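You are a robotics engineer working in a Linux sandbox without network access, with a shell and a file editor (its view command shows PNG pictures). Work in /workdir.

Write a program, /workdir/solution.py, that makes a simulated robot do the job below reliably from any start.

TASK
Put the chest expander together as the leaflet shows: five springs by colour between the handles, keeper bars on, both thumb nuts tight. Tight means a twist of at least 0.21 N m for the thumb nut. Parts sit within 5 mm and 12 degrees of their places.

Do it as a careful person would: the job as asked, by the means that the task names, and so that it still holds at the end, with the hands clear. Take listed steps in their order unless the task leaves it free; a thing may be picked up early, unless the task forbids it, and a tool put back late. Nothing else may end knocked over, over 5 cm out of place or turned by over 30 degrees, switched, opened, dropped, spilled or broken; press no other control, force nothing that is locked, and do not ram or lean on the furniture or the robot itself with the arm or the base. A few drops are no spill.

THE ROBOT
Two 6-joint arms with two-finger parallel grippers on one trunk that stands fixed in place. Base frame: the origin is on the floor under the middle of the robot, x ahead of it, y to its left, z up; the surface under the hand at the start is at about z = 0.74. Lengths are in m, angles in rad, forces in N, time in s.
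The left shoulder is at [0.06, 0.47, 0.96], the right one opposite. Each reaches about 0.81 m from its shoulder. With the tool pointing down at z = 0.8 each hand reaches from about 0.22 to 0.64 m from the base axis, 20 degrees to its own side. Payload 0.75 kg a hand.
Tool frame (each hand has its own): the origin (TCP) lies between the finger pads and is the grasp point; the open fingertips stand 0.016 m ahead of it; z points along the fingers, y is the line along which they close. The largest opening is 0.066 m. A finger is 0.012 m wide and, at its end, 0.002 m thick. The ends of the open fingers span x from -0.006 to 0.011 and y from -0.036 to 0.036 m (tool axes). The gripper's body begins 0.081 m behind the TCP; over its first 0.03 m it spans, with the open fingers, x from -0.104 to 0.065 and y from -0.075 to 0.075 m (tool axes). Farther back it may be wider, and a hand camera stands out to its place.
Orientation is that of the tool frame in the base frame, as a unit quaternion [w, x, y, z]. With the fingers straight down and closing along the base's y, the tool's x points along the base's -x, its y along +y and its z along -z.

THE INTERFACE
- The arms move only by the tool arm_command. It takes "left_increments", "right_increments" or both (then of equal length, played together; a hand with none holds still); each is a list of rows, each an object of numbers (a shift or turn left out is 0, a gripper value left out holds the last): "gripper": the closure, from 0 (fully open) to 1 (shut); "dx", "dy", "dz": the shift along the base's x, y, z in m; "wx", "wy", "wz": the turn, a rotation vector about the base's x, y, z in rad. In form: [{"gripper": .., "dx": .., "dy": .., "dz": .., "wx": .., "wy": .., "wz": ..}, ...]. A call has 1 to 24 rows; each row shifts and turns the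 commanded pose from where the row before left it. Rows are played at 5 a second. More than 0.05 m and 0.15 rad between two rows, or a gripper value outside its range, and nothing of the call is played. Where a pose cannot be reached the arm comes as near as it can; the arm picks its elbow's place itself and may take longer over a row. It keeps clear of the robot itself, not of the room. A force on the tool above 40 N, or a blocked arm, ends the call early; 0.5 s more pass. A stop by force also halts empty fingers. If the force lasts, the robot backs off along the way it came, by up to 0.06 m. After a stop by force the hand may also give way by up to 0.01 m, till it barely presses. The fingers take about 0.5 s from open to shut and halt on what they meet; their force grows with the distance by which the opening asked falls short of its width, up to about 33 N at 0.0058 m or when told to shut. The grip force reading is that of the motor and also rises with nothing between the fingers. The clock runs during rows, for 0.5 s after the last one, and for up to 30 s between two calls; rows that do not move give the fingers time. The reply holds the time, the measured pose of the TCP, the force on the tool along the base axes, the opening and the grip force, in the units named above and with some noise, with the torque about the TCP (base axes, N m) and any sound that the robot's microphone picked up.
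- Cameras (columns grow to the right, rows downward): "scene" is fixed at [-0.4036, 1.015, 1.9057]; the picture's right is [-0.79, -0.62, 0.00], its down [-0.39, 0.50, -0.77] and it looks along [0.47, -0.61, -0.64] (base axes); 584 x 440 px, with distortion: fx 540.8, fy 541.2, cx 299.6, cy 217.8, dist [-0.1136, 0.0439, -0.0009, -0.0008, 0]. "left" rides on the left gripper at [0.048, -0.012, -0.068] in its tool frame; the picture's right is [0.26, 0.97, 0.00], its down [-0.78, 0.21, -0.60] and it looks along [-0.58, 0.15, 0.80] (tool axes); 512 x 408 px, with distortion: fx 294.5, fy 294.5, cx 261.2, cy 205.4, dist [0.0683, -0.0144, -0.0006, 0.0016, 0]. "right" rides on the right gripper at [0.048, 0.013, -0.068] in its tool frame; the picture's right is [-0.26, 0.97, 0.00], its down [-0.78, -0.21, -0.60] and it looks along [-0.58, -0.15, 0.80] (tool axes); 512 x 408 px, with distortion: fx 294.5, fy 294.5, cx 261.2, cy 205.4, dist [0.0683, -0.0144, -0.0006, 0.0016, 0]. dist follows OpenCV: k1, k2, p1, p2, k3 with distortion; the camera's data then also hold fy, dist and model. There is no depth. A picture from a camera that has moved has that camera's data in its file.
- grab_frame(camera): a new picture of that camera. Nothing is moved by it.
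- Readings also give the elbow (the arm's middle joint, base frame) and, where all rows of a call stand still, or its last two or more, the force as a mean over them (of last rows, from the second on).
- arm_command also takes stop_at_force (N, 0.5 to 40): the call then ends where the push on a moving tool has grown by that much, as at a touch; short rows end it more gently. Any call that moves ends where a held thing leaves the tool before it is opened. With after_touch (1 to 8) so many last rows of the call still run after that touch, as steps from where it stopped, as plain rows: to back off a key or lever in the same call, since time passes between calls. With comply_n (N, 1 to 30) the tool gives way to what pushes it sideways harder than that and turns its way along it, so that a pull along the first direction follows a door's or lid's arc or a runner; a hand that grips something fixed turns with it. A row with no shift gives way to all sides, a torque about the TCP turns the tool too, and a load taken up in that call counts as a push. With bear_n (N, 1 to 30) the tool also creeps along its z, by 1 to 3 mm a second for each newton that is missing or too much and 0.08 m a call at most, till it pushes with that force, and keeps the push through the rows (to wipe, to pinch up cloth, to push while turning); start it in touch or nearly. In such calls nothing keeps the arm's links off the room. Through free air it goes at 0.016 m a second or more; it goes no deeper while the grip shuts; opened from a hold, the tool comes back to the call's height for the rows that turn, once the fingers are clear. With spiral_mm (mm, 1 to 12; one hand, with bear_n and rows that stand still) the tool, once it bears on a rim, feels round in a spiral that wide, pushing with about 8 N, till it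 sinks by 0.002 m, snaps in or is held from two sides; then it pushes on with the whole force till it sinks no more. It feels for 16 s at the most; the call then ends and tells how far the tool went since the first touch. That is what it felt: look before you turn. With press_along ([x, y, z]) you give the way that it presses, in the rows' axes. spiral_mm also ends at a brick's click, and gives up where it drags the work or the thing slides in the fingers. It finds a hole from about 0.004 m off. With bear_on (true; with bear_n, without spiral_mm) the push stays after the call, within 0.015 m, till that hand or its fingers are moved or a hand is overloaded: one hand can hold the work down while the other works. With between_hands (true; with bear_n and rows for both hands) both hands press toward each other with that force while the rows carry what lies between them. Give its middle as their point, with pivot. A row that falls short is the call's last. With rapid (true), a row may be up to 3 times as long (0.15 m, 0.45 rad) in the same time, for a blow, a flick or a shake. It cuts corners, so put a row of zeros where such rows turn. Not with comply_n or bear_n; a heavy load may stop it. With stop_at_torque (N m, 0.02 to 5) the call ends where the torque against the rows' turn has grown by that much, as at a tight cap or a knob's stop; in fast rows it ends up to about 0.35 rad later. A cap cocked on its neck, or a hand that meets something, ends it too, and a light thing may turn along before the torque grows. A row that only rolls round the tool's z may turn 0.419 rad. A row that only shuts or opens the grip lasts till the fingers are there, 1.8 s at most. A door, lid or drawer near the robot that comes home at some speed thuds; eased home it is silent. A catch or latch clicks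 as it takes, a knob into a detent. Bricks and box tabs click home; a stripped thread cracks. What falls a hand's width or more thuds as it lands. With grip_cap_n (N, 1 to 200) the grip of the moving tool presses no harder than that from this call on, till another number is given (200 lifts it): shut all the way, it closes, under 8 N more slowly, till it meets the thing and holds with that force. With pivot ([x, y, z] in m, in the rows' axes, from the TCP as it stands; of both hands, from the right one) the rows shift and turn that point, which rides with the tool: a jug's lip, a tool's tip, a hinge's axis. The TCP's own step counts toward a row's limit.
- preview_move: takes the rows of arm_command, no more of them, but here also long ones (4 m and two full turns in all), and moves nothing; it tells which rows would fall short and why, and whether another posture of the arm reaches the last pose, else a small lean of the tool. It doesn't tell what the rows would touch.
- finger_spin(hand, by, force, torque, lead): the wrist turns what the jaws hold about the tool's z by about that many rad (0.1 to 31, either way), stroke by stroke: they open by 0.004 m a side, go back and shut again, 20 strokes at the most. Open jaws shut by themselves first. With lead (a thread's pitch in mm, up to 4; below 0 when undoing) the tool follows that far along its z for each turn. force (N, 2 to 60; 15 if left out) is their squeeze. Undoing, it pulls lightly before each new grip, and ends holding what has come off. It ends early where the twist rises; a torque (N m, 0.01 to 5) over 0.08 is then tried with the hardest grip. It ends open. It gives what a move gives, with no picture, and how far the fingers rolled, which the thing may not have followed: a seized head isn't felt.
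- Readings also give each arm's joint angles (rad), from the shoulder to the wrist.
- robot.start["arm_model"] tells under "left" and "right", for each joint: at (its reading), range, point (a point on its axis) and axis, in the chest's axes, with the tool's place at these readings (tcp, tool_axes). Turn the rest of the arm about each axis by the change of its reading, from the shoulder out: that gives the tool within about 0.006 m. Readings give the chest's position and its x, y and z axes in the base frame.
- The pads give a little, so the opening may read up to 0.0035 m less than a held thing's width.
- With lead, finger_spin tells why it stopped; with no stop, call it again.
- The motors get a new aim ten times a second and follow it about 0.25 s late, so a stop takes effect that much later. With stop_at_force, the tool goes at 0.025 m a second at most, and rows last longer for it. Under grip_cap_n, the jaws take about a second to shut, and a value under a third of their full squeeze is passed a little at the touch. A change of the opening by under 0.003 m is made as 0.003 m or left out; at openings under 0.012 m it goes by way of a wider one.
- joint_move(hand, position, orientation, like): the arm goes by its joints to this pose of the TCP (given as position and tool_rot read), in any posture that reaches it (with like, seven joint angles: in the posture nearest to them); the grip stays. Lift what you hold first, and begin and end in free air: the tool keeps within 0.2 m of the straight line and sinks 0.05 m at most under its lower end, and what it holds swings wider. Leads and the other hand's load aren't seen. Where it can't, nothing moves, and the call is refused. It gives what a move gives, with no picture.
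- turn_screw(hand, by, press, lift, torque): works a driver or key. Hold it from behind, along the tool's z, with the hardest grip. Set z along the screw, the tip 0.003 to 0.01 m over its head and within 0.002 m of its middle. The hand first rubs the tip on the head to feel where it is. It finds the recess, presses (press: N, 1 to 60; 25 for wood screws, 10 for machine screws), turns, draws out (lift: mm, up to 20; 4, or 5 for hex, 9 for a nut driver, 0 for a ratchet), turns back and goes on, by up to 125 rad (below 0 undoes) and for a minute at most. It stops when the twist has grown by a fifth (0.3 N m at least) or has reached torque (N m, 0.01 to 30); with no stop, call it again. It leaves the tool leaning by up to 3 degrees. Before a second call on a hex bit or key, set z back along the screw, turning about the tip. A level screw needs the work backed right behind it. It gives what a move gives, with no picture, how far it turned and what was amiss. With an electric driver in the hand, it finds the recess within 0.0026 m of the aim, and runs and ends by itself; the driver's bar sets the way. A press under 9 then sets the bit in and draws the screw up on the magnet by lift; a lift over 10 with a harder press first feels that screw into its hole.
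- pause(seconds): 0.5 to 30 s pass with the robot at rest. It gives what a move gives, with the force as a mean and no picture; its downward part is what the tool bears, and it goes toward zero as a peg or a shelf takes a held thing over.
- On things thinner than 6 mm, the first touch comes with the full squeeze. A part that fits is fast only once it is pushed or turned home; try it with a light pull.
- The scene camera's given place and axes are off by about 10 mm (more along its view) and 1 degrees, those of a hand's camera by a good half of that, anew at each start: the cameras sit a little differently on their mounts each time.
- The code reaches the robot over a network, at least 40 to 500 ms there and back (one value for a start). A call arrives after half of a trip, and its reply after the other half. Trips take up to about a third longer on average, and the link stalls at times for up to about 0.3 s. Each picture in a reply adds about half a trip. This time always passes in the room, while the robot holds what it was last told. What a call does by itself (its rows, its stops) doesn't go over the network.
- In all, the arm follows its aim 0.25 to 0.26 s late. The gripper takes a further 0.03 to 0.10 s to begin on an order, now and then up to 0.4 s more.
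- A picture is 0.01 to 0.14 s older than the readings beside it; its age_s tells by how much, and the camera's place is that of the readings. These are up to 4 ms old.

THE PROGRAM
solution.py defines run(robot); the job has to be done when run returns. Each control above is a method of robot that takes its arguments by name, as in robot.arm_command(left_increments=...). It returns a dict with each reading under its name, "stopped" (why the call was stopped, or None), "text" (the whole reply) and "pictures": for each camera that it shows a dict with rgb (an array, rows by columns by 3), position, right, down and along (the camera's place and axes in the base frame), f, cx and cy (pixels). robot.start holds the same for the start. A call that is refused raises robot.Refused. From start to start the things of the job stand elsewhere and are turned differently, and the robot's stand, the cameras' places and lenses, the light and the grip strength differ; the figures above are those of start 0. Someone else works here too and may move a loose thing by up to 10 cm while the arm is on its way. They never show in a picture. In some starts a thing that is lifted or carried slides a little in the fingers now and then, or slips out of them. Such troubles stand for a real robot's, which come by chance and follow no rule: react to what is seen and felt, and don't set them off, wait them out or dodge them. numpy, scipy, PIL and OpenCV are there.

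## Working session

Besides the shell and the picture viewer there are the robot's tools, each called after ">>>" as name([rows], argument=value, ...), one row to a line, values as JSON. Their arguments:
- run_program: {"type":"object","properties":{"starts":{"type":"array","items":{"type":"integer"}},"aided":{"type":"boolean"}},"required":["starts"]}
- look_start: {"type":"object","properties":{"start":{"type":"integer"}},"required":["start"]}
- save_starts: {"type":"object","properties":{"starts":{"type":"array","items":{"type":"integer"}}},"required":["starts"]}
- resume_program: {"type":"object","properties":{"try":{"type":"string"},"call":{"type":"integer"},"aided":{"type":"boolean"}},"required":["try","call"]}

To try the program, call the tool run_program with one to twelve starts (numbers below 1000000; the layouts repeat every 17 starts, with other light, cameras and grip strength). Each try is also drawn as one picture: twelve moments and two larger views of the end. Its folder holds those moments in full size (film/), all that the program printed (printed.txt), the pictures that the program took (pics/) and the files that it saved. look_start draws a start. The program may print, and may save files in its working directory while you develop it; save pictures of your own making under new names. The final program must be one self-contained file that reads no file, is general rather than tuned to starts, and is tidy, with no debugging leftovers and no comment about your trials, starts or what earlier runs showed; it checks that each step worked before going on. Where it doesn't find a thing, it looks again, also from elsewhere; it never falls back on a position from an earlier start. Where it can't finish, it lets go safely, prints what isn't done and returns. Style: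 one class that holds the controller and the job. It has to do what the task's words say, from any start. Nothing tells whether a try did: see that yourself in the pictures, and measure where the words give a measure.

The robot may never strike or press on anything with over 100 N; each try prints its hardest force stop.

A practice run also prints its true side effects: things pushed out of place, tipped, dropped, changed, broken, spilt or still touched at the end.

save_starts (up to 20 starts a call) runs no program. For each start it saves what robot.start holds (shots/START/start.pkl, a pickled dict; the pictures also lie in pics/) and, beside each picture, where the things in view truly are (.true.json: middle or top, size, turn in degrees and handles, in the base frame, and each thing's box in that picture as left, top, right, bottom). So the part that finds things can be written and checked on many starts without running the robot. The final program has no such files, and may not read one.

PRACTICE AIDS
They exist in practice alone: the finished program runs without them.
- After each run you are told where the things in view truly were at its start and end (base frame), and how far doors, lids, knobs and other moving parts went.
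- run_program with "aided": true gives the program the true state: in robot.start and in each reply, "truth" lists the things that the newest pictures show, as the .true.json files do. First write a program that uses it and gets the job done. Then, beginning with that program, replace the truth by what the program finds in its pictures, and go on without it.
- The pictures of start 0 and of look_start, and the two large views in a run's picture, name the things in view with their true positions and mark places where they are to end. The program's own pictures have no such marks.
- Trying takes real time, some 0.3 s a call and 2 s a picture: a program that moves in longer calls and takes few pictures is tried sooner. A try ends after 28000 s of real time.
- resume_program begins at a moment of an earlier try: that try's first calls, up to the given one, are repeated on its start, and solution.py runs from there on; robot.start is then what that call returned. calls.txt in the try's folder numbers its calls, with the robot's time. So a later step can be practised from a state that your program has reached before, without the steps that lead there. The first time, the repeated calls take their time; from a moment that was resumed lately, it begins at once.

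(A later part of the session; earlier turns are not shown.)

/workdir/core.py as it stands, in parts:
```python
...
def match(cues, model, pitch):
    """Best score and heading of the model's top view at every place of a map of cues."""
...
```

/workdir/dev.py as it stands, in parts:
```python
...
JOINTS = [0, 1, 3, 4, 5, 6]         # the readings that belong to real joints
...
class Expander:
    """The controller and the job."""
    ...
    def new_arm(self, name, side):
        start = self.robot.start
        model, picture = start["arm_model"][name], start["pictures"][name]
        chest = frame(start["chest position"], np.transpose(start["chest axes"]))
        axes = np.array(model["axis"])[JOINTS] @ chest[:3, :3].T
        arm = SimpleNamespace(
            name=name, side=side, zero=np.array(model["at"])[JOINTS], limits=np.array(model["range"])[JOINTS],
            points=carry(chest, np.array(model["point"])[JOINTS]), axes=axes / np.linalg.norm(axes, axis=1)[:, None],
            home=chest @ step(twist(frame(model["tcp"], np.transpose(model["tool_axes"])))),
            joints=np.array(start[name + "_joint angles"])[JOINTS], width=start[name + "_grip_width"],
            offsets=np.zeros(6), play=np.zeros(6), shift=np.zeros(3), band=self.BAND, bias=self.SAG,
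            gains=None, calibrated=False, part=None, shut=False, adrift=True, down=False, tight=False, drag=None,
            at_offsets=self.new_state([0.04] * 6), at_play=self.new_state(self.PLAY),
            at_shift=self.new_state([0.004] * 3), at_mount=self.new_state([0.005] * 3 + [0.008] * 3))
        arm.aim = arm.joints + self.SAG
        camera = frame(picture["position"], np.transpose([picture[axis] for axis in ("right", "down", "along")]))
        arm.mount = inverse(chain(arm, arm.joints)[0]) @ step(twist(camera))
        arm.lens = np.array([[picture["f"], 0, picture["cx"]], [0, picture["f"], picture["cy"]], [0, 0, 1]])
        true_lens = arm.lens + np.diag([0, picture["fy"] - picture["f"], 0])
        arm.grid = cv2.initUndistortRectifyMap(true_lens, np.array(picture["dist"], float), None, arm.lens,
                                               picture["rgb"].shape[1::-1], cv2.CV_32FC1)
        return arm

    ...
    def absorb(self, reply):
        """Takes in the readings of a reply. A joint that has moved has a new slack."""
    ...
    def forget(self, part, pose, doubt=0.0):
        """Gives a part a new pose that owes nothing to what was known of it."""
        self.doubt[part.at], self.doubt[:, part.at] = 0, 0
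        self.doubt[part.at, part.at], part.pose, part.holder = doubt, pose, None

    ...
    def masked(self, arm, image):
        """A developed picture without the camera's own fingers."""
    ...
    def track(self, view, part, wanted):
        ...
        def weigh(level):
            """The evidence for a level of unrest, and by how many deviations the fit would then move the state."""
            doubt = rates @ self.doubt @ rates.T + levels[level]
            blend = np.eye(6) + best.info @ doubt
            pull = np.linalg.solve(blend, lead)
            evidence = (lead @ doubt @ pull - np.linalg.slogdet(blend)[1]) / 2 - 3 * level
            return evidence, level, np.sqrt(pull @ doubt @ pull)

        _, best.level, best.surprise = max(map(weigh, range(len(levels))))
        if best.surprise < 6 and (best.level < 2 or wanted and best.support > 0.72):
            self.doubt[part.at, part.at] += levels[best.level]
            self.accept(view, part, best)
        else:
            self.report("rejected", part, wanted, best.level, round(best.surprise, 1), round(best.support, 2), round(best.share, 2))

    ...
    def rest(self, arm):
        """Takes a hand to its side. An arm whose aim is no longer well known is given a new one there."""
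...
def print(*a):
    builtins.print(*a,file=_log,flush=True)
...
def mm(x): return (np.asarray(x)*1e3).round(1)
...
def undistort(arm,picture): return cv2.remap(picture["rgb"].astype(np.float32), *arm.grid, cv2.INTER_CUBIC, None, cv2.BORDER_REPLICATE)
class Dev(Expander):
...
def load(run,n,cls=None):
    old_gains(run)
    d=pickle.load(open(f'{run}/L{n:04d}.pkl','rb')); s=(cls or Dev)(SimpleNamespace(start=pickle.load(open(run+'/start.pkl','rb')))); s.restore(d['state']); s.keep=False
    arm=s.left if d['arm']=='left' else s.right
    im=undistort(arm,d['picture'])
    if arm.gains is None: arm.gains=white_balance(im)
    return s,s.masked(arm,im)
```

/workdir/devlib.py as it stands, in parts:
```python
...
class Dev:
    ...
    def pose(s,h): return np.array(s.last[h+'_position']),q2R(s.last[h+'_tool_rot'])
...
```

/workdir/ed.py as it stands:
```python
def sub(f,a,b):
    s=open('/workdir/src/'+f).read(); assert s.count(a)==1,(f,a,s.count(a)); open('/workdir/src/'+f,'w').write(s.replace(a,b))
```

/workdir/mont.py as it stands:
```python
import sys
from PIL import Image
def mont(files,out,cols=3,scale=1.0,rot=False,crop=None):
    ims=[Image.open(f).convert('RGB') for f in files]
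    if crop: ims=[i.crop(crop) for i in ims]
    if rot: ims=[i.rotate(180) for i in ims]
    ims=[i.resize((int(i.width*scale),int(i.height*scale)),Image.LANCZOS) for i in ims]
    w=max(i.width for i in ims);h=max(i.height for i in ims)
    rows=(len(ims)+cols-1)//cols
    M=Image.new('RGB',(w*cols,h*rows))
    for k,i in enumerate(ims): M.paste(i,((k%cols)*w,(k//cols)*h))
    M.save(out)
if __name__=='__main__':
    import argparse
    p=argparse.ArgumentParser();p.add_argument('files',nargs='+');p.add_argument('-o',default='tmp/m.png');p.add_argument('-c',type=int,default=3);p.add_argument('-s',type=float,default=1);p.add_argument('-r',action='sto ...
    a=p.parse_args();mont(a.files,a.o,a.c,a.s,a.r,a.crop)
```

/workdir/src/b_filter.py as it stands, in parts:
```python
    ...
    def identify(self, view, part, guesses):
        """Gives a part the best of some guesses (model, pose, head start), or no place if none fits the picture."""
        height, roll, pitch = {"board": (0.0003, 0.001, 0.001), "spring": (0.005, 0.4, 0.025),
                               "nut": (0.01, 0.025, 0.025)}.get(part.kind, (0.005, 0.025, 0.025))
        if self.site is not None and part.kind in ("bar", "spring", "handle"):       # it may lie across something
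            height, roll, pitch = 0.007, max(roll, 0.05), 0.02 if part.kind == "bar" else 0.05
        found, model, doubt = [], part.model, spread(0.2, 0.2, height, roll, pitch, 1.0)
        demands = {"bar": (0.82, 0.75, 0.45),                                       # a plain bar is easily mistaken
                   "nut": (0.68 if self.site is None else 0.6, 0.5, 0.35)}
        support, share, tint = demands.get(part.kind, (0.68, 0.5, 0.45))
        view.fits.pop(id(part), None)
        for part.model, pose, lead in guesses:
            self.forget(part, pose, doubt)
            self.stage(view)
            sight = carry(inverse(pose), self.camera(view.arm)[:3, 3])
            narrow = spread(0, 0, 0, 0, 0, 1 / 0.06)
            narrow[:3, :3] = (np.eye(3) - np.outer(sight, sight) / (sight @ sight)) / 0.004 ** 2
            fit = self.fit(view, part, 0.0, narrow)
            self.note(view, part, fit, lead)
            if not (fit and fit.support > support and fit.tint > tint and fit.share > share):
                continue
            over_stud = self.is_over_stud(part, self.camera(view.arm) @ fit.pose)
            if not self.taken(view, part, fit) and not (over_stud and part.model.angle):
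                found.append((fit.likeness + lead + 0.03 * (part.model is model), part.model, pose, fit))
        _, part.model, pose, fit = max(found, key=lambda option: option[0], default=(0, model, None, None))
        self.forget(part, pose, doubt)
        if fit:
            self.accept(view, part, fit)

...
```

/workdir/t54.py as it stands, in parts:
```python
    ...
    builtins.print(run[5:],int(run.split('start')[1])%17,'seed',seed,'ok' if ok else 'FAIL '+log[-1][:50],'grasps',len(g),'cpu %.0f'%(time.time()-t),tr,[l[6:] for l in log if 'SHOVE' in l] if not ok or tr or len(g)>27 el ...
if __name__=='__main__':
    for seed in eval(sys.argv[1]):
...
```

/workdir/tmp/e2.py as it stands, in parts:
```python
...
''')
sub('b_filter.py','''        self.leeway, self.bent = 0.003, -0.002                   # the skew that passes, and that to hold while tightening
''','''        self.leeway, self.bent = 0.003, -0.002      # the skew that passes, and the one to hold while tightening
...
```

```bash
cd /workdir; for k in 30; do OMP_NUM_THREADS=1 python3 t81.py runs/043_start318 runs/044_start318/start.pkl 200 $k 2>&1 | cut -c1-200 | head -100; done; python3 mont.py tmp/rp/L0020.jpg tmp/rp/L0024.jpg tmp/rp/L0028.jpg tmp/rp/L0032.jpg tmp/rp/L0036.jpg tmp/rp/L0040.jpg -c 3
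```

```text
STEP t 0 wall 0
      dq [-0.   0.3  0.3  0.2 -0.5 -0.2] q [ 0.38 -0.11  1.75  0.    1.51  0.38]
      dq [-0.  -0.9 -0.2 -0.3  0.4 -0.1] q [ 0.38 -0.14  1.74 -0.01  1.53  1.18]
      dq [-0.   0.7  0.1  0.5  0.1  0. ] q [ 0.52 -0.04  1.66  0.01  1.53 -0.28]
16 fingers left 3 1.0
      dq [ 0.1 -0.5 -0.1 -0.2 -0.  -0.3] q [ 0.42 -0.22  1.73 -0.    1.62  0.41]
   L20 l ok *pa89/n/0
      off [-0.  -1.  -1.2  1.9  2.4  0.1] shift [0.  0.  2.1] []
      dq [ 0.3  0.7 -0.5 -0.   0.2  0.6] q [ 0.66  0.03  1.71 -0.03  1.41  0.66]
   L24 l ok *pa85/1/5 *ha86/n/0 *ha-- *ke97/n/0 *ke98/n/0 *th98/n/0 *th88/n/0
      off [-0.3  3.8 -5.5  2.3  4.2  2. ] shift [-0.1  0.2  4.3] [array([411.1, 236.5, 752.1])]
      dq [ 0.  -0.3  0.1 -0.1 -0.3 -0.1] q [ 0.58 -0.07  2.06 -0.04  1.1   1.03]
   L28 l ok *pa80/0/4 *ha85/1/4 *ha-- *ke93/0/3 *ke99/0/3 *th98/0/3 *th93/0/2
      off [-7.9  3.  -2.6  2.2  2.2  0.4] shift [ 1.2 -0.7 13.1] [array([439.7, 285.7, 750.3])]
      dq [-0.3  0.3  0.6  0.5 -0.5  0.2] q [ 0.49  0.07  1.9  -0.03  1.13 -0.15]
   L32 l ok *pa84/0/3 *ha92/0/2 *ha-- *ke99/0/2 *ke96/0/2 *th98/0/1 *th--
      off [-7.3  3.1 -2.7  2.1  1.9 -0.8] shift [ 0.4  2.8 13.4] [array([437.2, 282.1, 750.6])]
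      dq [-0.1  0.4 -0.4 -0.1  0.4 -0.3] q [ 1.05  0.2   1.5  -0.04  1.4   0.93]
   L36 l ok *pa83/2/4 *ha90/0/4 *ha91/n/0 *ke91/1/3 *ke91/0/2 *th-- *th98/1/3
      off [-7.1  3.3 -2.7  2.2  1.2 -0.5] shift [-1.2  2.6 14.1] [array([439.2, 279.5, 751.1]), array([462.4,  75.4, 735.7])]
      dq [-0.4  1.4 -2.1 -0.3  0.5  0.8] q [ 1.29  0.52  0.8  -0.04  1.78  0.99]
   L40 l ok *pa89/0/3 *ha91/1/3 *ha88/1/2 *ke-- *ke-- *th-- *th--
      off [-6.9  3.1 -2.6  2.2  0.8 -0.4] shift [-1.1  2.9 14.1] [array([436.9, 278.5, 751.3]), array([459.4,  75.9, 736.1])]
      dq [ 0.3  0.2  0.3 -0.1 -0.4  0.2] q [ 0.39 -0.12  1.75 -0.    1.51  0.38]
      dq [-0.2 -0.6 -0.3  0.3  0.2 -0.6] q [ 0.38 -0.13  1.73  0.01  1.52  1.17]
      dq [-0.2  0.8 -0.4 -0.2  0.5  0.7] q [ 0.51 -0.03  1.65 -0.    1.54 -0.27]
52 fingers right 3 0.99
      dq [ 0.5 -0.7  0.4 -0.  -0.3 -0.1] q [ 0.43 -0.22  1.74  0.    1.61  0.42]
   L56 r ok *da75/n/0
      off [ 0.  -0.   0.  -1.7 -1.1 -0. ] shift [-0.   0.  -0.6] [array([436.9, 278.5, 751.3]), array([459.4,  75.9, 736.1])]
      dq [-0.1  0.3  0.3 -0.2  0.1  0.1] q [ 0.23 -0.18  1.9   0.03  1.45  0.23]
   L59 r ok *da76/0/3 *re84/n/0 *bl79/n/0 *bl-- *ye87/n/0 *ye84/n/0
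      off [-0.2  0.3 -0.5 -1.6 -0.4  2.7] shift [-0.4 -0.3 -0.9] [array([436.9, 278.5, 751.3]), array([459.4,  75.9, 736.1])]
      dq [-0.3  0.3 -0.2  0.5  0.  -0.3] q [ 0.11 -0.17  2.14  0.04  1.18  0.56]
   L63 r ok *da80/0/1 *re89/0/2 *bl86/0/1 *bl-- *ye79/0/0 *ye90/0/1
      off [-0.6  0.2 -0.3 -1.7 -0.6  2.6] shift [-0.5 -0.2  0.3] [array([436.9, 278.5, 751.3]), array([459.4,  75.9, 736.1])]
      dq [ 0.3  0.2 -0.3 -0.   0.1  0.5] q [ 0.09  0.01  1.94  0.03  1.21 -0.46]
   L67 r ok *da83/0/2 *re94/0/1 *bl89/0/1 *bl-- *ye89/0/1 *ye87/0/1
      off [-0.5 -0.2 -0.1 -1.6 -0.3  2.1] shift [-0.7  0.1 -0.8] [array([436.9, 278.5, 751.3]), array([459.4,  75.9, 736.1])]
      dq [-0.2 -0.1  0.2  0.  -0.3 -0.6] q [ 0.76 -0.07  1.84  0.03  1.38  0.71]
   L71 r ok *da85/0/2 *ha-- *ha-- *re75/0/2 *bl70/0/2 *bl81/n/0 *ye85/0/1 *ye83/0/1
      off [-0.5  0.4 -0.4 -1.6 -0.8  2.7] shift [-0.7 -0.2  1. ] [array([436.9, 278.5, 751.3]), array([459.4,  75.9, 736.1])]
      dq [-0.1 -0.3  0.4  0.  -0.5 -0.2] q [1.11 0.08 1.47 0.03 1.6  0.85]
   L76 r ok *da91/0/1 *ha-- *ha-- *re-- *bl70/0/3 *bl76/0/1 *ye-- *ye--
      off [-0.6  0.2 -0.2 -1.6 -0.8  2.9] shift [-1.2 -0.3  1. ] [array([436.9, 278.5, 751.3]), array([459.4,  75.9, 736.1])]
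      dq [-0.1 -1.   1.1  0.1  0.1 -0.2] q [0.87 0.28 1.19 0.03 1.69 0.8 ]
   L80 r ok *da88/0/2 *ha94/3/4
      off [-0.8  0.1 -0.3 -1.6 -0.6  2.9] shift [-0.1  2.   0.2] [array([434.3,  25.1, 736. ]), array([433.9, 273.1, 751.3])]
site [428. -44. 740.   0.   0.  90.]
Next: the first handle
      dq [-1.   0.4 -0.2  0.3  0.1 -0.7] q [ 0.87  0.67  1.31 -0.04  1.15  0.9 ]
   L84 l ok ha91/0/3 *ha93/3/4 ke78/0/2
      off [-5.3  2.9 -1.3  2.1 -0.3 -0.1] shift [-2.2  0.6 18.5] [array([448.9,  63.5, 737. ]), array([431. , 267.5, 751. ])]
Trouble: it has been moved
STEP t 0 wall 21
Next: the first handle
      dq [-0.1  0.  -0.  -0.1 -0.1 -0.2] q [ 0.91  0.85  0.98 -0.04  1.29  1.05]
   L89 l ok ha84/0/1 *ha87/0/2
      off [-5.1  2.8 -1.1  2.  -0.4  0.1] shift [-2.3  0.8 19. ] [array([447.9,  63.4, 737.3]), array([430.2, 267.4, 750.9])]
      dq [ 0.2 -0.2  1.  -0.1 -0.7  0.4] q [ 0.91  0.93  1.03 -0.04  1.16  1.05]
   L92 l ok *ha85/0/2
      off [-5.1  2.9 -1.2  2.  -0.4  0.1] shift [-2.4  0.8 18.9] [array([447.9,  63.4, 737.3]), array([430.3, 267.4, 750.9])]
92 gripped handle 23.2 [ 0.  0. -0.  0. -0.  0.]
      dq [-0.6  1.4 -2.6 -0.   1.1  0.1] q [ 0.92  0.82  1.17 -0.03  1.13  0.84]
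   L108 l ok *ha85/0/3
      off [-5.1  2.9 -1.2  1.9 -0.4  0.1] shift [-2.4  0.9 18.9] [array([434.4,  74.9, 780.3]), array([430.2, 267.5, 750.9])]
108 held handle 23.2 [-2.1 -0.4 -1.5 -1.1  1.7 -0.1]
108 laid handle [-0.  -0.   2.5  0.  -0.  -0. ] [-0.9, 0.2, 0.0]
      dq [-0.9  1.3 -1.9  0.3  1.4 -0.4] q [ 0.92  0.74  1.22 -0.04  1.14  0.84]
119 rejected handle True 2 7.3 0.84 0.6
   L119 l FAIL ha76/0/1 *ha--
      off [-5.   2.9 -1.1  2.  -0.4  0.2] shift [-2.3  1.  19.1] [array([423.1,  75.9, 740. ]), array([430.1, 267.4, 750.9])]
119 lies handle [ 0.1 -0.9  0.  -0.  -0.   0.1]
STEP t 0 wall 24
      dq [-1.   1.4 -1.5  0.3  0.2 -0.3] q [ 0.97  0.5   1.23 -0.03  1.39  0.55]
   L126 l ok *ha82/2/5
      off [-5.   2.8 -1.3  1.8 -0.6  0.2] shift [-2.7  0.8 18.6] [array([433.2,  73.6, 740. ]), array([431.1, 267. , 750.9])]
Next: the second handle
126 stopover handle left [360.   4. 740.   0.   0.  90.] 0 0
      dq [ 0.4  0.2 -0.3  0.2  0.1  0.1] q [ 0.57  0.38  1.79 -0.03  0.95 -1.03]
129 rejected handle False 0 7.5 0.83 0.8
   L129 l ok *ha92/0/3 ke100/0/1 ke100/0/2
      off [-5.   2.6 -0.9  1.8 -0.6  0.3] shift [-3.   1.2 18.8] [array([431.7,  74.2, 740. ]), array([430.2, 266.9, 750.9])]
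      dq [ 0.2  0.  -0.1 -0.3 -0.   0.1] q [ 0.57  0.51  1.82 -0.04  0.8  -1.03]
133 rejected handle False 0 9.3 0.84 0.74
   L133 l ok *ha95/0/3 ke100/0/1
      off [-4.8  2.5 -0.4  1.7 -1.   0.4] shift [-3.1  1.4 20.4] [array([429.9,  73.9, 740. ]), array([428.6, 266.6, 750.8])]
133 gripped handle 23.2 [-0.  0.  0. -0. -0.  0.]
      dq [-0.7  0.2 -0.   0.2 -0.1 -0. ] q [ 1.08  0.88  1.05 -0.03  1.19  1.  ]
   L148 l ok *ha82/0/2 ha97/0/4
      off [-4.7  2.4 -0.5  1.7 -1.1  0.6] shift [-3.1  1.3 20.3] [array([431.1,  75. , 739.9]), array([364.3,   5. , 780.9])]
148 held handle 23.2 [-0.7 -0.1 -0.9  0.3  3.9  0. ]
148 laid handle [ 0.   0.   2.4 -0.   0.   0. ] [-0.9, 0.2, 0.0]
      dq [-0.6  0.2 -1.2 -0.1  0.7  0.3] q [ 1.1   0.81  1.07 -0.1   1.21  1.05]
   L159 l ok *ha87/2/3 ha85/0/3
      off [-4.6  2.4 -0.5  1.5 -1.4  0.7] shift [-3.6  1.4 19.9] [array([431.6,  73.4, 740.1]), array([367.4,   5. , 739.9])]
159 lies handle [ 1.  -7.4 -0.1  0.1 -0.1  0.3]
STEP t 0 wall 26
Next: the second handle
      dq [ 0.3 -1.5  2.9 -0.  -1.4  0.9] q [1.03 0.83 1.01 0.03 1.32 0.97]
```

View /workdir/tmp/m.png

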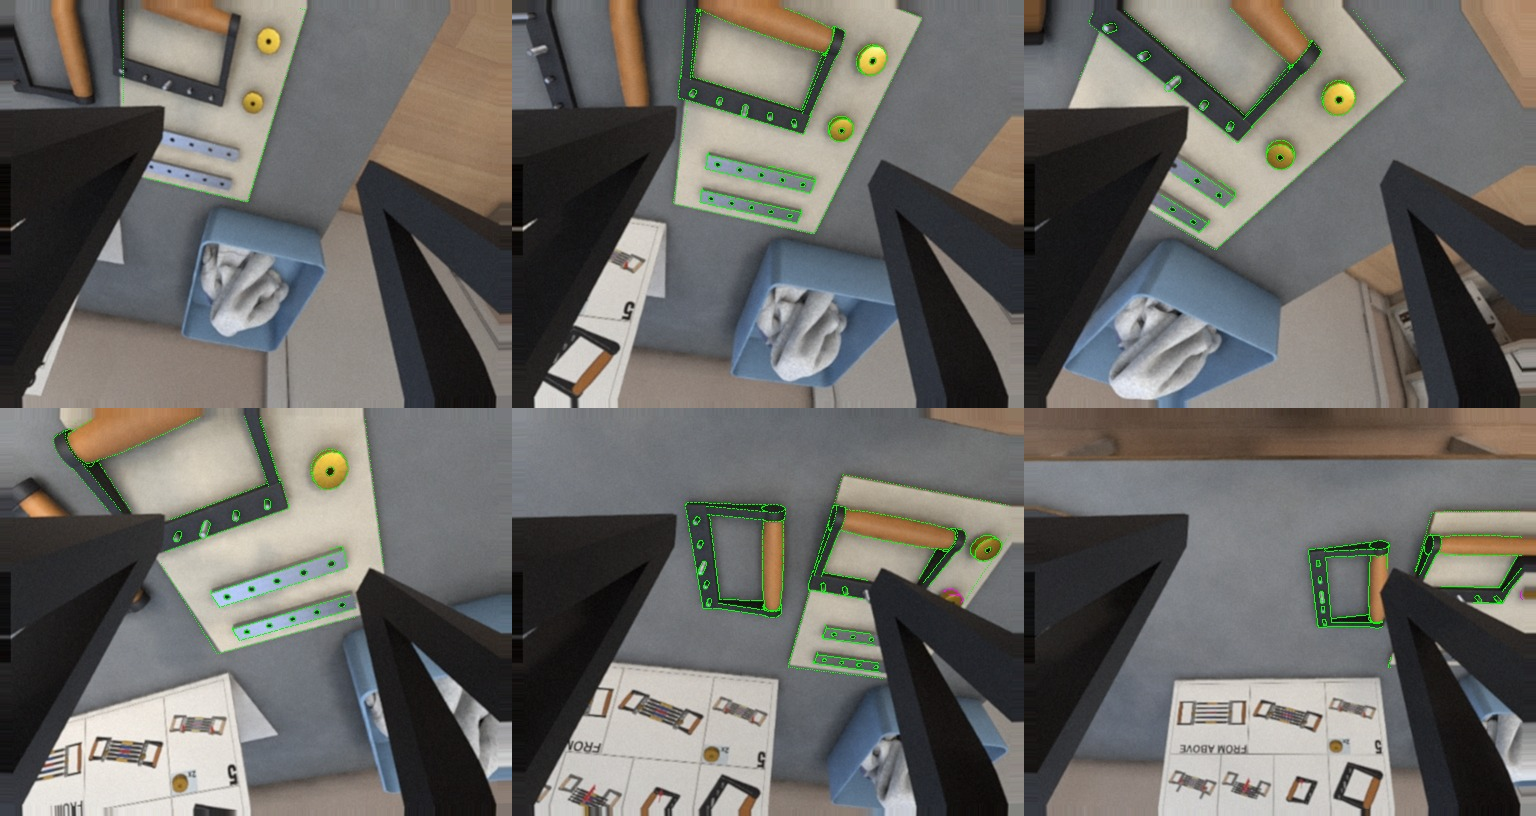

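```bash
cd /workdir; for b in $(ls runs | cut -d_ -f1 | sort -u); do n=$(ls runs/${b}_*/L0016.pkl 2>/dev/null | wc -l); m=$(ls runs/${b}_*/start.pkl 2>/dev/null | wc -l); echo -n "$b:$n/$m "; done; echo; df -h /workdir | tail -1; cat > t83.py <<'EOF'
import glob,re,numpy as np
rows=[]
for f in sorted(glob.glob('runs/0[2-4]*/log.txt')):
    L=[]
    for l in open(f):
        if l.startswith('site'): break
        if l.startswith('   L'): L.append(l)
    if len(L)<10: continue
    out=[]
    for a in 'lr':
        S=[(int(m[1]),int(m[2])) for l in [l for l in L if l.split()[1]==a][:6] for m in re.findall(r'(\d+)/(\d)/(\d+)',l)]
        if S: out.append((np.mean([s*s for _,s in S]),sum(l>0 for l,_ in S),len(S)))
    if len(out)==2: rows.append((f,out))
print(len(rows))
for k in (0,1):
    r=sorted(rows,key=lambda r:-r[1][k][0])
    print([ (x[0][5:17],round(x[1][k][0],1),x[1][k][1],x[1][k][2]) for x in r[:12]], 'median',r[len(r)//2][1][k][0])
EOF
python3 t83.py
```

```text
002:0/0 003:0/0 004:0/0 005:0/0 006:0/0 007:0/0 008:0/2 009:0/6 010:1/1 011:0/1 012:0/1 013:1/1 014:0/1 015:0/1 016:0/1 017:0/1 018:0/1 019:0/1 020:0/1 021:0/1 022:12/12 023:0/2 024:12/12 026:0/0 027:12/12 028:12/12 029:0/1 030:0/1 031:0/1 032:0/1 033:0/1 034:12/12 035:3/3 036:3/3 037:3/3 038:12/12 039:0/0 040:6/6 041:12/12 042:12/12 043:0/0 044:2/2 
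/dev/vda        252G   35G   47G  43% /
104
[('026_start26/', np.float64(4.3), 2, 14), ('028_start233', np.float64(3.8), 0, 20), ('034_start250', np.float64(3.5), 0, 22), ('040_start283', np.float64(2.6), 0, 20), ('040_start300', np.float64(2.2), 0, 21), ('038_start263', np.float64(2.2), 0, 21), ('037_start244', np.float64(2.0), 0, 21), ('037_start237', np.float64(2.0), 0, 24), ('027_start215', np.float64(2.0), 0, 21), ('027_start211', np.float64(2.0), 0, 20), ('027_start217', np.float64(1.9), 0, 20), ('028_start229', np.float64(1.9), 0, 22)] median 1.2380952380952381
[('027_start212', np.float64(3.8), 8, 24), ('027_start216', np.float64(3.8), 2, 25), ('034_start237', np.float64(3.7), 2, 21), ('041_start284', np.float64(3.6), 2, 25), ('041_start287', np.float64(3.6), 3, 25), ('028_start230', np.float64(3.4), 4, 25), ('038_start264', np.float64(3.3), 1, 22), ('034_start245', np.float64(3.2), 4, 23), ('037_start237', np.float64(3.2), 2, 23), ('028_start236', np.float64(3.1), 1, 25), ('024_start26/', np.float64(3.0), 3, 23), ('034_start239', np.float64(3.0), 8, 26)] median 2.269230769230769
```

```bash
cd /workdir; ls runs/043_start318/pics/*.png | xargs -n1 basename | sort -n | tail -125 | head -60 | tr '\n' ' '; cd runs/043_start318/pics; python3 - <<'EOF'
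import glob,json
fs=sorted(glob.glob('*.json'),key=lambda f:int(f.split('_')[0]))
for f in fs[-112:-50]:
    d=json.load(open(f)); print(f[:-5],d['position'],end=' | ')
EOF
```

```text
1602_right.png 1606_right.png 1608_left.png 1611_right.png 1613_left.png 1618_right.png 1620_left.png 1623_right.png 1625_left.png 1631_right.png 1634_right.png 1637_right.png 1647_right.png 1651_right.png 1653_left.png 1656_right.png 1658_left.png 1663_right.png 1665_left.png 1672_right.png 1674_left.png 1680_right.png 1683_right.png 1686_right.png 1697_right.png 1701_right.png 1703_left.png 1706_right.png 1708_left.png 1713_right.png 1715_left.png 1718_right.png 1720_left.png 1726_right.png 1729_left.png 1734_right.png 1737_left.png 1740_left.png 1752_left.png 1754_right.png 1757_left.png 1759_right.png 1768_left.png 1770_right.png 1783_left.png 1785_right.png 1791_left.png 1794_right.png 1797_right.png 1810_right.png 1812_left.png 1815_right.png 1817_left.png 1825_right.png 1827_left.png 1833_right.png 1835_left.png 1841_right.png 1844_left.png 1847_left.png 1651_right [0.358, -0.1946, 0.9544] | 1653_left [0.4076, 0.1988, 0.908] | 1656_right [0.3608, -0.1938, 0.8631] | 1658_left [0.4076, 0.1988, 0.908] | 1663_right [0.3602, -0.1933, 0.8442] | 1665_left [0.4076, 0.1988, 0.908] | 1672_right [0.3606, -0.1931, 0.8338] | 1674_left [0.4076, 0.1988, 0.908] | 1680_right [0.3616, -0.1899, 0.9027] | 1683_right [0.3139, -0.3283, 0.9244] | 1686_right [0.3113, -0.3283, 0.8605] | 1697_right [0.3103, -0.3302, 0.9597] | 1701_right [0.4712, -0.1937, 0.9563] | 1703_left [0.4076, 0.1988, 0.908] | 1706_right [0.4739, -0.1936, 0.8638] | 1708_left [0.4076, 0.1988, 0.908] | 1713_right [0.4723, -0.1953, 0.8439] | 1715_left [0.4076, 0.1988, 0.908] | 1718_right [0.4713, -0.1957, 0.8344] | 1720_left [0.4076, 0.1988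, 0.908] | 1726_right [0.4702, -0.1959, 0.901] | 1729_left [0.4076, 0.1988, 0.908] | 1734_right [0.4204, -0.3139, 0.9066] | 1737_left [0.5417, 0.3437, 0.914] | 1740_left [0.5404, 0.3442, 0.858] | 1752_left [0.3845, 0.0505, 0.9157] | 1754_right [0.42, -0.316, 0.9083] | 1757_left [0.3765, 0.0498, 0.8787] | 1759_right [0.42, -0.3161, 0.9087] | 1768_left [0.3754, 0.0506, 0.8603] | 1770_right [0.4199, -0.3159, 0.909] | 1783_left [0.3763, 0.0498, 0.8416] | 1785_right [0.4201, -0.3161, 0.9095] | 1791_left [0.3749, 0.0518, 0.9129] | 1794_right [0.4151, -0.5871, 0.9077] | 1797_right [0.4172, -0.5883, 0.8484] | 1810_right [0.3861, -0.1709, 0.9177] | 1812_left [0.4039, 0.1999, 0.906] | 1815_right [0.3834, -0.1679, 0.8782] | 1817_left [0.404, 0.2003, 0.9065] | 1825_right [0.3853, -0.1686, 0.863] | 1827_left [0.4043, 0.2007, 0.9072] | 1833_right [0.3862, -0.1676, 0.8421] | 1835_left [0.4045, 0.2011, 0.9077] | 1841_right [0.3888, -0.165, 0.916] | 1844_left [0.3638, 0.3774, 0.9177] | 1847_left [0.3665, 0.3593, 0.9161] | 1850_left [0.3684, 0.3604, 0.8595] | 1862_left [0.3937, 0.0943, 0.9228] | 1865_left [0.3939, 0.094, 0.8828] | 1869_left [0.3942, 0.0937, 0.8672] | 1893_left [0.3933, 0.0946, 0.8587] | 1898_left [0.4742, 0.0754, 0.9118] | 1904_right [0.382, -0.252, 0.9119] | 1907_right [0.3844, -0.253, 0.8547] | 1931_left [0.4411, 0.1024, 0.8748] | 1935_left [0.4614, 0.0198, 0.8595] | 1945_left [0.4605, 0.0235, 0.8566] | 1954_left [0.4595, 0.0245, 0.8561] | 1962_left [0.4601, 0.0248, 0.8564] | 1973_left [0.4586, 0.028, 0.8557] | 1984_left [0.4577, 0.0269, 0.8548] | 
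```

```bash
cd /workdir; P=runs/043_start318/pics; python3 mont.py $P/1729_left.png $P/1737_left.png $P/1740_left.png $P/1752_left.png $P/1757_left.png $P/1768_left.png $P/1770_right.png $P/1783_left.png $P/1791_left.png $P/1812_left.png $P/1898_left.png $P/1935_left.png -c 4 -s 0.75
```

```text
(no output)
```

View /workdir/tmp/m.png

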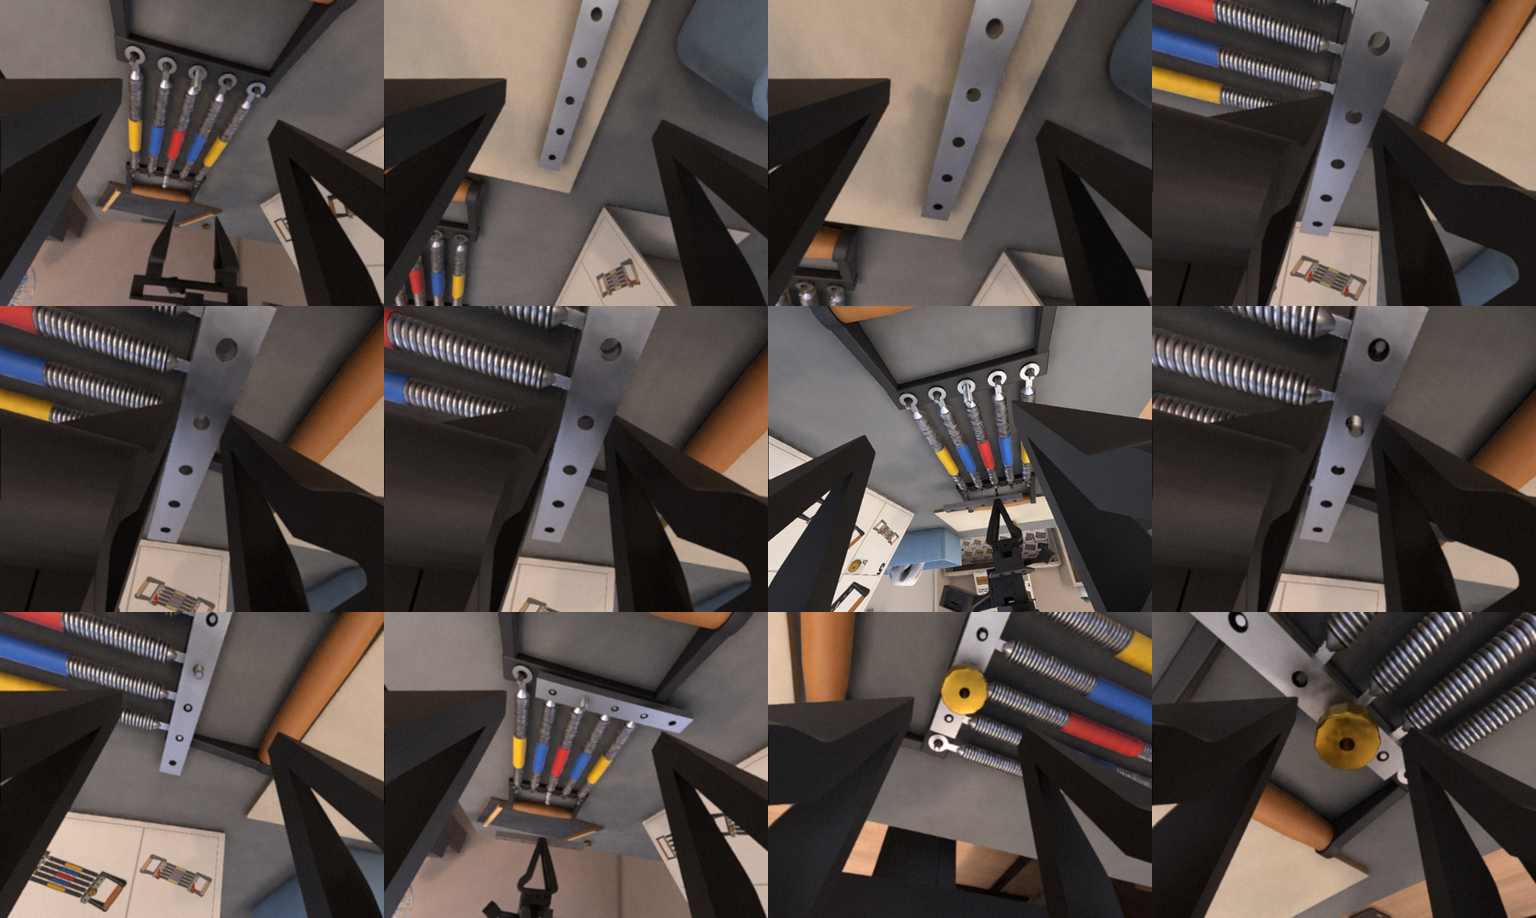

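```bash
cd /workdir; cp -r src tmp/src_0540; cat > t84.py <<'EOF'
# survey benchmark: variants on stored survey pictures
import sys, glob, os, pickle, io, re
import numpy as np
from dev import *
import dev
dev.print=lambda *a:None
def joints_of(b):
    u=pickle.Unpickler(io.BytesIO(b)); u.persistent_load=lambda k:None; d=u.load(); return [a.joints for a in d['arms']]
def looks(run,side):
    L=[]
    for l in open(run+'/log.txt'):
        if l.startswith('site') or l.startswith('Next'): break
        if l.startswith('   L') and l.split()[1]==side and ('*pa' in l or '*da' in l): L.append((int(l.split()[0][1:]),l))
    first=[n for n,l in L if l.count('*')==1]; rest=[n for n,l in L if l.count('*')>2][:5]
    return [n for n in first if n<rest[0]][-1:]+rest
def unlearn(s,arm,parts):
    for p in parts: s.forget(p,None)
    arm.offsets,arm.shift=np.zeros(6),np.zeros(3)
    for at,sig in((arm.at_offsets,.04),(arm.at_shift,.004)):
        s.doubt[at],s.doubt[:,at]=0,0; s.doubt[at,at]=np.eye(at.stop-at.start)*sig**2
class Q(Dev):
    study=Expander.study
def one(run,side,variant,seed):
    ns=looks(run,side); s,v=load(run,ns[0],Q); s.random=np.random.default_rng(seed); arm=v.arm
    k=s.arms.index(arm) if False else (0 if side=='l' else 1); board=s.boards[k]; parts=(s.handles+s.keepers+s.nuts,s.springs)[k]
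    S=[]
    if variant==0: s.study(v,[board])
    for n in ns[1:]:
        d=pickle.load(open(f'{run}/L{n:04d}.pkl','rb')); r={}
        for a,q in zip(s.arms,joints_of(d['state'])):
            full=np.zeros(7); full[JOINTS]=q; r[a.name+'_joint angles']=full; r[a.name+'_grip_width']=a.width
        s.absorb(r); v=s.masked(arm,undistort(arm,d['picture']))
        s.study(v,[board]+parts if variant<2 else parts[:2]+[board]+parts[2:])
        S+=[f.surprise**2 for f in v.fits.values() if hasattr(f,'surprise')]
    zs=[p.pose[2,3] for p in parts if p.pose is not None and p.kind!='handle']
    return round(np.mean(S),1),len(S),round(arm.shift[2]*1e3,1),np.degrees(arm.offsets).round(1).tolist(),round(np.mean(zs)*1e3,1),sum(p.pose is None for p in parts+[board])
if __name__=='__main__':
    side=sys.argv[1]; variants=eval(sys.argv[2]); seeds=eval(sys.argv[3])
    for run in sys.argv[4:]:
        for seed in seeds:
            for var in variants:
                try: r=one(run,side,var,seed)
                except Exception as e: r=repr(e)
                print(run[5:],seed,var,*r if not isinstance(r,str) else [r],flush=True)
EOF
time OMP_NUM_THREADS=1 python3 t84.py l "(0,1,2)" "(0,)" runs/044_start318 runs/028_start233 runs/034_start250 runs/040_start283
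```

```text
Traceback (most recent call last):
  File "/workdir/t84.py", line 44, in <module>
    print(run[5:],seed,var,*r if not isinstance(r,str) else [r],flush=True)
    ~~~~~^^^^^^^^^^^^^^^^^^^^^^^^^^^^^^^^^^^^^^^^^^^^^^^^^^^^^^^^^^^^^^^^^^
TypeError: print() got an unexpected keyword argument 'flush'

real	0m6.977s
user	0m6.723s
sys	0m0.213s
```

```bash
cd /workdir; sed -i 's/                print(run\[5:\]/                builtins.print(run[5:]/' t84.py; time OMP_NUM_THREADS=1 python3 t84.py l "(0,1,2)" "(0,)" runs/044_start318 runs/028_start233 runs/034_start250 runs/040_start283
```

```text
044_start318 0 0 1.2 21 1.8 [0.5, -0.0, 0.3, 1.5, -1.2, 0.5] 747.0 0
044_start318 0 1 7.0 21 19.7 [-2.1, 2.3, -0.3, 1.9, -0.9, 0.4] 749.0 0
044_start318 0 2 0.6 19 2.3 [-0.5, -0.0, 0.4, 1.5, -1.3, 0.5] 743.5 0
028_start233 0 0 3.5 22 1.2 [-1.5, 1.4, -1.9, 1.7, -0.1, -0.5] 749.0 0
028_start233 0 1 1.4 21 5.1 [-0.6, 0.4, 0.3, 1.6, -1.6, 0.5] 748.6 0
028_start233 0 2 0.9 21 2.7 [-0.4, 0.1, 0.3, 1.5, -1.5, 0.4] 748.5 0
034_start250 0 0 0.7 22 0.5 [0.1, -0.1, 0.2, 1.5, -1.2, 0.3] 747.1 0
034_start250 0 1 1.7 21 4.0 [0.2, 0.3, 0.1, 1.5, -1.3, 0.4] 747.5 0
034_start250 0 2 0.6 21 0.4 [0.0, -0.1, 0.1, 1.5, -1.1, 0.3] 747.1 0
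040_start283 0 0 2.4 21 -0.7 [-1.5, 0.2, -0.3, -3.0, -0.9, 1.6] 747.4 0
040_start283 0 1 5.7 19 -11.0 [-2.0, -0.8, 0.2, -3.1, -1.6, 1.6] 744.9 0
040_start283 0 2 3.1 19 -2.4 [-0.5, 0.3, -0.6, -3.0, -0.7, 1.4] 747.3 0
real	1m10.971s
user	1m10.251s
sys	0m0.934s
```

```bash
cd /workdir; ls -d runs/0{27,28,34,38}_* > tmp/SA; ls -d runs/0{35,36,37,40,41,42,44}_* > tmp/SB; (OMP_NUM_THREADS=1 python3 t84.py l "(0,2)" "(1,)" $(cat tmp/SA) > tmp/sa.txt 2>&1 &) ; OMP_NUM_THREADS=1 python3 t84.py l "(0,2)" "(1,)" $(cat tmp/SB) > tmp/sb.txt 2>&1; sleep 80; wc -l tmp/sa.txt tmp/sb.txt
```

```text
   95 tmp/sa.txt
   82 tmp/sb.txt
  177 total
```

```bash
cd /workdir; sleep 5; cat > t85.py <<'EOF'
import sys,re,numpy as np,collections
D=collections.defaultdict(list)
for f in sys.argv[1:]:
    for l in open(f):
        m=re.match(r'(\S+) (\d+) (\d+) (\S+) (\d+) (\S+) (\[.*\]) (\S+) (\d+)',l)
        if not m: print('??',l.strip()[:150]); continue
        D[int(m[3])].append((m[1],float(m[4]),float(m[6]),float(m[8]),int(m[9]),m[7]))
for v,R in D.items():
    a=np.array([r[1:5] for r in R]); print('variant',v,len(R),'S med/max',np.median(a[:,0]),a[:,0].max(),'shift sd',a[:,1].std().round(1),'z med/sd',np.median(a[:,2]),a[:,2].std().round(2),'missing',a[:,3].sum())
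    for r in R:
        if r[1]>(2.5 if np.median(a[:,0])<1.6 else 3.5) or abs(r[2])>7 or abs(r[3]-np.median(a[:,2]))>2 or r[4]>1: print('    ',r)
EOF
python3 t85.py tmp/sa.txt tmp/sb.txt
```

```text
variant 0 89 S med/max 1.0 7.2 shift sd 2.1 z med/sd 747.4 0.86 missing 0.0
     ('028_start233', 7.2, 16.5, 751.5, 0, '[-5.7, 3.7, -3.0, 2.2, 0.7, 0.0]')
     ('028_start235', 1.2, 1.1, 743.6, 0, '[-0.2, 0.5, -0.5, -0.8, 1.6, 3.3]')
     ('034_start244', 0.9, 2.3, 744.1, 0, '[0.0, 0.3, -0.1, 0.4, 2.4, -1.1]')
     ('040_start266', 0.4, 0.8, 744.1, 0, '[0.1, 0.2, -0.2, -2.9, -0.9, 1.6]')
variant 2 89 S med/max 1.0 2.1 shift sd 1.6 z med/sd 747.4 1.16 missing 0.0
     ('027_start211', 0.9, 0.8, 743.5, 0, '[1.0, 0.1, 0.0, 2.4, -1.7, -0.2]')
     ('027_start216', 1.0, -0.8, 743.9, 0, '[-0.2, 0.4, -0.0, 1.6, -1.3, 0.6]')
     ('027_start217', 1.2, 3.6, 743.2, 0, '[0.6, 0.9, -0.9, -0.7, 0.3, 1.5]')
     ('028_start235', 1.2, 2.2, 743.6, 0, '[0.2, 0.6, -0.4, -0.8, 1.5, 3.3]')
     ('034_start239', 1.1, 1.8, 743.8, 0, '[0.5, 0.4, -0.5, 3.7, 1.1, -3.2]')
     ('038_start254', 1.1, 2.6, 743.4, 0, '[-0.3, 0.5, -0.2, -2.0, 1.3, 4.0]')
     ('038_start263', 1.1, 1.7, 744.2, 0, '[-0.5, 0.3, -0.3, -0.1, 0.2, -0.1]')
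     ('044_start318', 0.6, 2.3, 743.5, 0, '[-0.4, -0.0, 0.4, 1.5, -1.3, 0.5]')
```

```bash
cd /workdir; cat > t86.py <<'EOF'
import t84,sys,dev,builtins
from dev import *
dev.print=builtins.print
class Q(Dev):
    def study(s,v,w=()):
        import os; os.makedirs('tmp/rp',exist_ok=True); os.chdir('tmp/rp'); s.calls+=1
        r=Dev.study(s,v,w); os.chdir('../..'); builtins.print('       ',[mm(p.pose[:3,3]).tolist() for p in s.keepers+s.nuts if p.pose is not None]); return r
t84.Q=Q
for run in sys.argv[1:]: builtins.print(run,t84.one(run,'l',2,1))
EOF
OMP_NUM_THREADS=1 python3 t86.py runs/027_start211 runs/038_start254 runs/044_start318 | cut -c1-200
```

```text
   L8 l ok *pa96/n/0 *ha91/n/0 *ha-- *ke95/n/0 *ke98/n/0 *th96/n/0 *th100/n/0
        [[550.9, 419.1, 747.4], [496.1, 423.5, 747.5], [416.9, 502.1, 746.6], [326.2, 511.1, 731.3]]
   L9 l ok *pa99/0/1 *ha90/0/1 *ha-- *ke93/0/1 *ke91/0/0 *th97/0/0 *th--
        [[549.1, 415.8, 747.2], [494.4, 420.9, 747.2], [415.8, 500.4, 746.7], [325.4, 510.4, 731.4]]
   L10 l ok *pa98/0/1 *ha93/0/2 *ha-- *ke97/0/1 *ke98/0/1 *th95/0/1 *th--
        [[548.1, 406.1, 747.3], [493.4, 411.9, 747.3], [416.2, 492.6, 746.8], [326.0, 504.0, 731.4]]
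   L11 l ok *pa100/0/1 *ha81/0/2 *ha93/n/0 *ke94/0/1 *ke92/0/0 *th87/0/1 *th--
        [[549.4, 407.5, 747.6], [494.7, 413.1, 747.5], [417.0, 493.2, 747.4], [326.8, 504.2, 731.5]]
   L12 l ok *pa99/0/1 *ha83/0/1 *ha90/0/1 *ke-- *ke-- *th-- *th--
        [[549.8, 407.9, 747.6], [495.1, 413.4, 747.5], [417.3, 493.6, 747.5], [327.1, 504.5, 731.5]]
runs/027_start211 (np.float64(0.9), 18, np.float64(0.8), [1.0, 0.1, 0.0, 2.4, -1.7, -0.2], np.float64(743.5), 0)
   L17 l ok *pa100/n/0 *ha93/n/0 *ha-- *ke97/n/0 *ke96/n/0 *th99/n/0 *th97/n/0
        [[648.5, 434.5, 747.6], [594.1, 440.6, 747.6], [519.3, 523.9, 741.6], [435.4, 530.2, 731.8]]
   L18 l ok *pa100/0/2 *ha90/0/1 *ha-- *ke99/0/1 *ke96/0/0 *th99/0/1 *th--
        [[653.1, 451.5, 747.2], [598.4, 454.8, 747.1], [518.5, 532.8, 743.5], [435.0, 535.3, 731.7]]
   L19 l ok *pa100/0/2 *ha93/0/1 *ha-- *ke97/0/1 *ke96/0/1 *th95/0/1 *th--
        [[653.7, 453.2, 747.2], [598.8, 455.1, 747.5], [516.2, 530.2, 746.7], [433.6, 532.2, 732.0]]
   L20 l ok *pa100/0/1 *ha83/0/1 *ha91/n/0 *ke93/0/1 *ke91/0/0 *th84/0/1 *th--
        [[652.1, 451.6, 747.5], [597.2, 453.4, 747.6], [514.4, 528.5, 746.7], [431.8, 530.5, 731.9]]
   L21 l ok *pa99/0/0 *ha78/0/1 *ha83/0/0 *ke-- *ke-- *th-- *th--
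        [[652.4, 451.3, 747.5], [597.5, 453.3, 747.5], [514.8, 528.4, 746.7], [432.1, 530.4, 731.9]]
runs/038_start254 (np.float64(1.1), 18, np.float64(2.6), [-0.3, 0.5, -0.2, -2.0, 1.3, 4.0], np.float64(743.4), 0)
   L17 l ok *pa99/n/0 *ha86/n/0 *ha-- *ke98/n/0 *ke97/n/0 *th99/n/0 *th98/n/0
        [[556.6, 270.2, 747.4], [502.0, 270.8, 746.8], [417.5, 343.9, 745.9], [342.5, 348.7, 732.6]]
   L18 l ok *pa100/0/1 *ha84/0/2 *ha-- *ke98/0/1 *ke100/0/0 *th97/0/1 *th--
        [[557.7, 274.5, 746.9], [502.9, 274.4, 746.7], [417.7, 346.7, 744.8], [342.4, 350.2, 732.3]]
   L19 l ok *pa100/0/1 *ha95/0/0 *ha-- *ke98/0/1 *ke95/0/1 *th94/0/1 *th--
        [[554.8, 277.1, 747.0], [499.6, 276.0, 747.2], [413.1, 346.7, 746.4], [338.3, 349.6, 732.3]]
   L20 l ok *pa99/0/1 *ha92/0/1 *ha92/n/0 *ke91/0/1 *ke92/0/0 *th-- *th--
        [[556.1, 275.9, 747.3], [501.1, 275.4, 747.4], [415.4, 347.0, 746.4], [340.6, 350.5, 732.5]]
   L21 l ok *pa97/0/0 *ha91/0/1 *ha92/0/1 *ke100/0/0 *ke91/0/0 *th-- *th--
        [[556.1, 275.7, 747.4], [501.0, 275.2, 747.5], [415.4, 346.8, 746.5], [340.6, 350.4, 732.6]]
runs/044_start318 (np.float64(0.6), 19, np.float64(2.3), [-0.4, -0.0, 0.4, 1.5, -1.3, 0.5], np.float64(743.5), 0)
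```

```bash
cd /workdir; python3 - <<'EOF'
import sys; sys.path.insert(0,'/workdir')
from ed import sub
sub('b_filter.py','''        height, roll, pitch = {"board": (0.0003, 0.001, 0.001), "spring": (0.005, 0.4, 0.025),
                               "nut": (0.01, 0.025, 0.025)}.get(part.kind, (0.005, 0.025, 0.025))
        if self.site is not None and part.kind in ("bar", "spring", "handle"):       # it may lie across something
            height, roll, pitch = 0.007, max(roll, 0.05), 0.02 if part.kind == "bar" else 0.05
''','''        leeway = {"board": (0.0003, 0.001, 0.001), "spring": (0.005, 0.4, 0.025)}
        if self.site is not None:                                                   # it may lie on or across something
            leeway.update(bar=(0.007, 0.05, 0.02), spring=(0.007, 0.4, 0.05), handle=(0.007, 0.05, 0.05),
                          nut=(0.01, 0.025, 0.025))
        height, roll, pitch = leeway.get(part.kind, (0.004, 0.025, 0.025))
''')
EOF
python3 build.py >/dev/null; (OMP_NUM_THREADS=1 python3 t84.py l "(2,)" "(2,)" $(cat tmp/SA tmp/SB) > tmp/sa.txt 2>&1 &) ; OMP_NUM_THREADS=1 timeout 570 python3 t84.py r "(0,1)" "(1,)" $(cat tmp/SB) > tmp/sb.txt 2>&1; python3 t85.py tmp/sb.txt; python3 t85.py tmp/sa.txt
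```

```text
variant 0 41 S med/max 2.3 3.5 shift sd 2.5 z med/sd 759.0 1.01 missing 0.0
     ('040_start285', 2.4, -1.0, 755.1, 0, '[0.9, -0.3, 0.7, -3.5, 0.7, 2.8]')
     ('041_start284', 3.4, 11.6, 763.4, 0, '[2.4, 2.0, -1.3, -0.8, -0.4, 1.8]')
variant 1 41 S med/max 2.1 3.4 shift sd 1.4 z med/sd 759.1 0.47 missing 0.0
variant 2 83 S med/max 1.0 2.6 shift sd 1.5 z med/sd 747.5 0.41 missing 0.0
     ('040_start300', 2.6, -4.2, 746.4, 0, '[-0.6, 0.1, -0.7, -2.9, -0.5, 1.2]')
```

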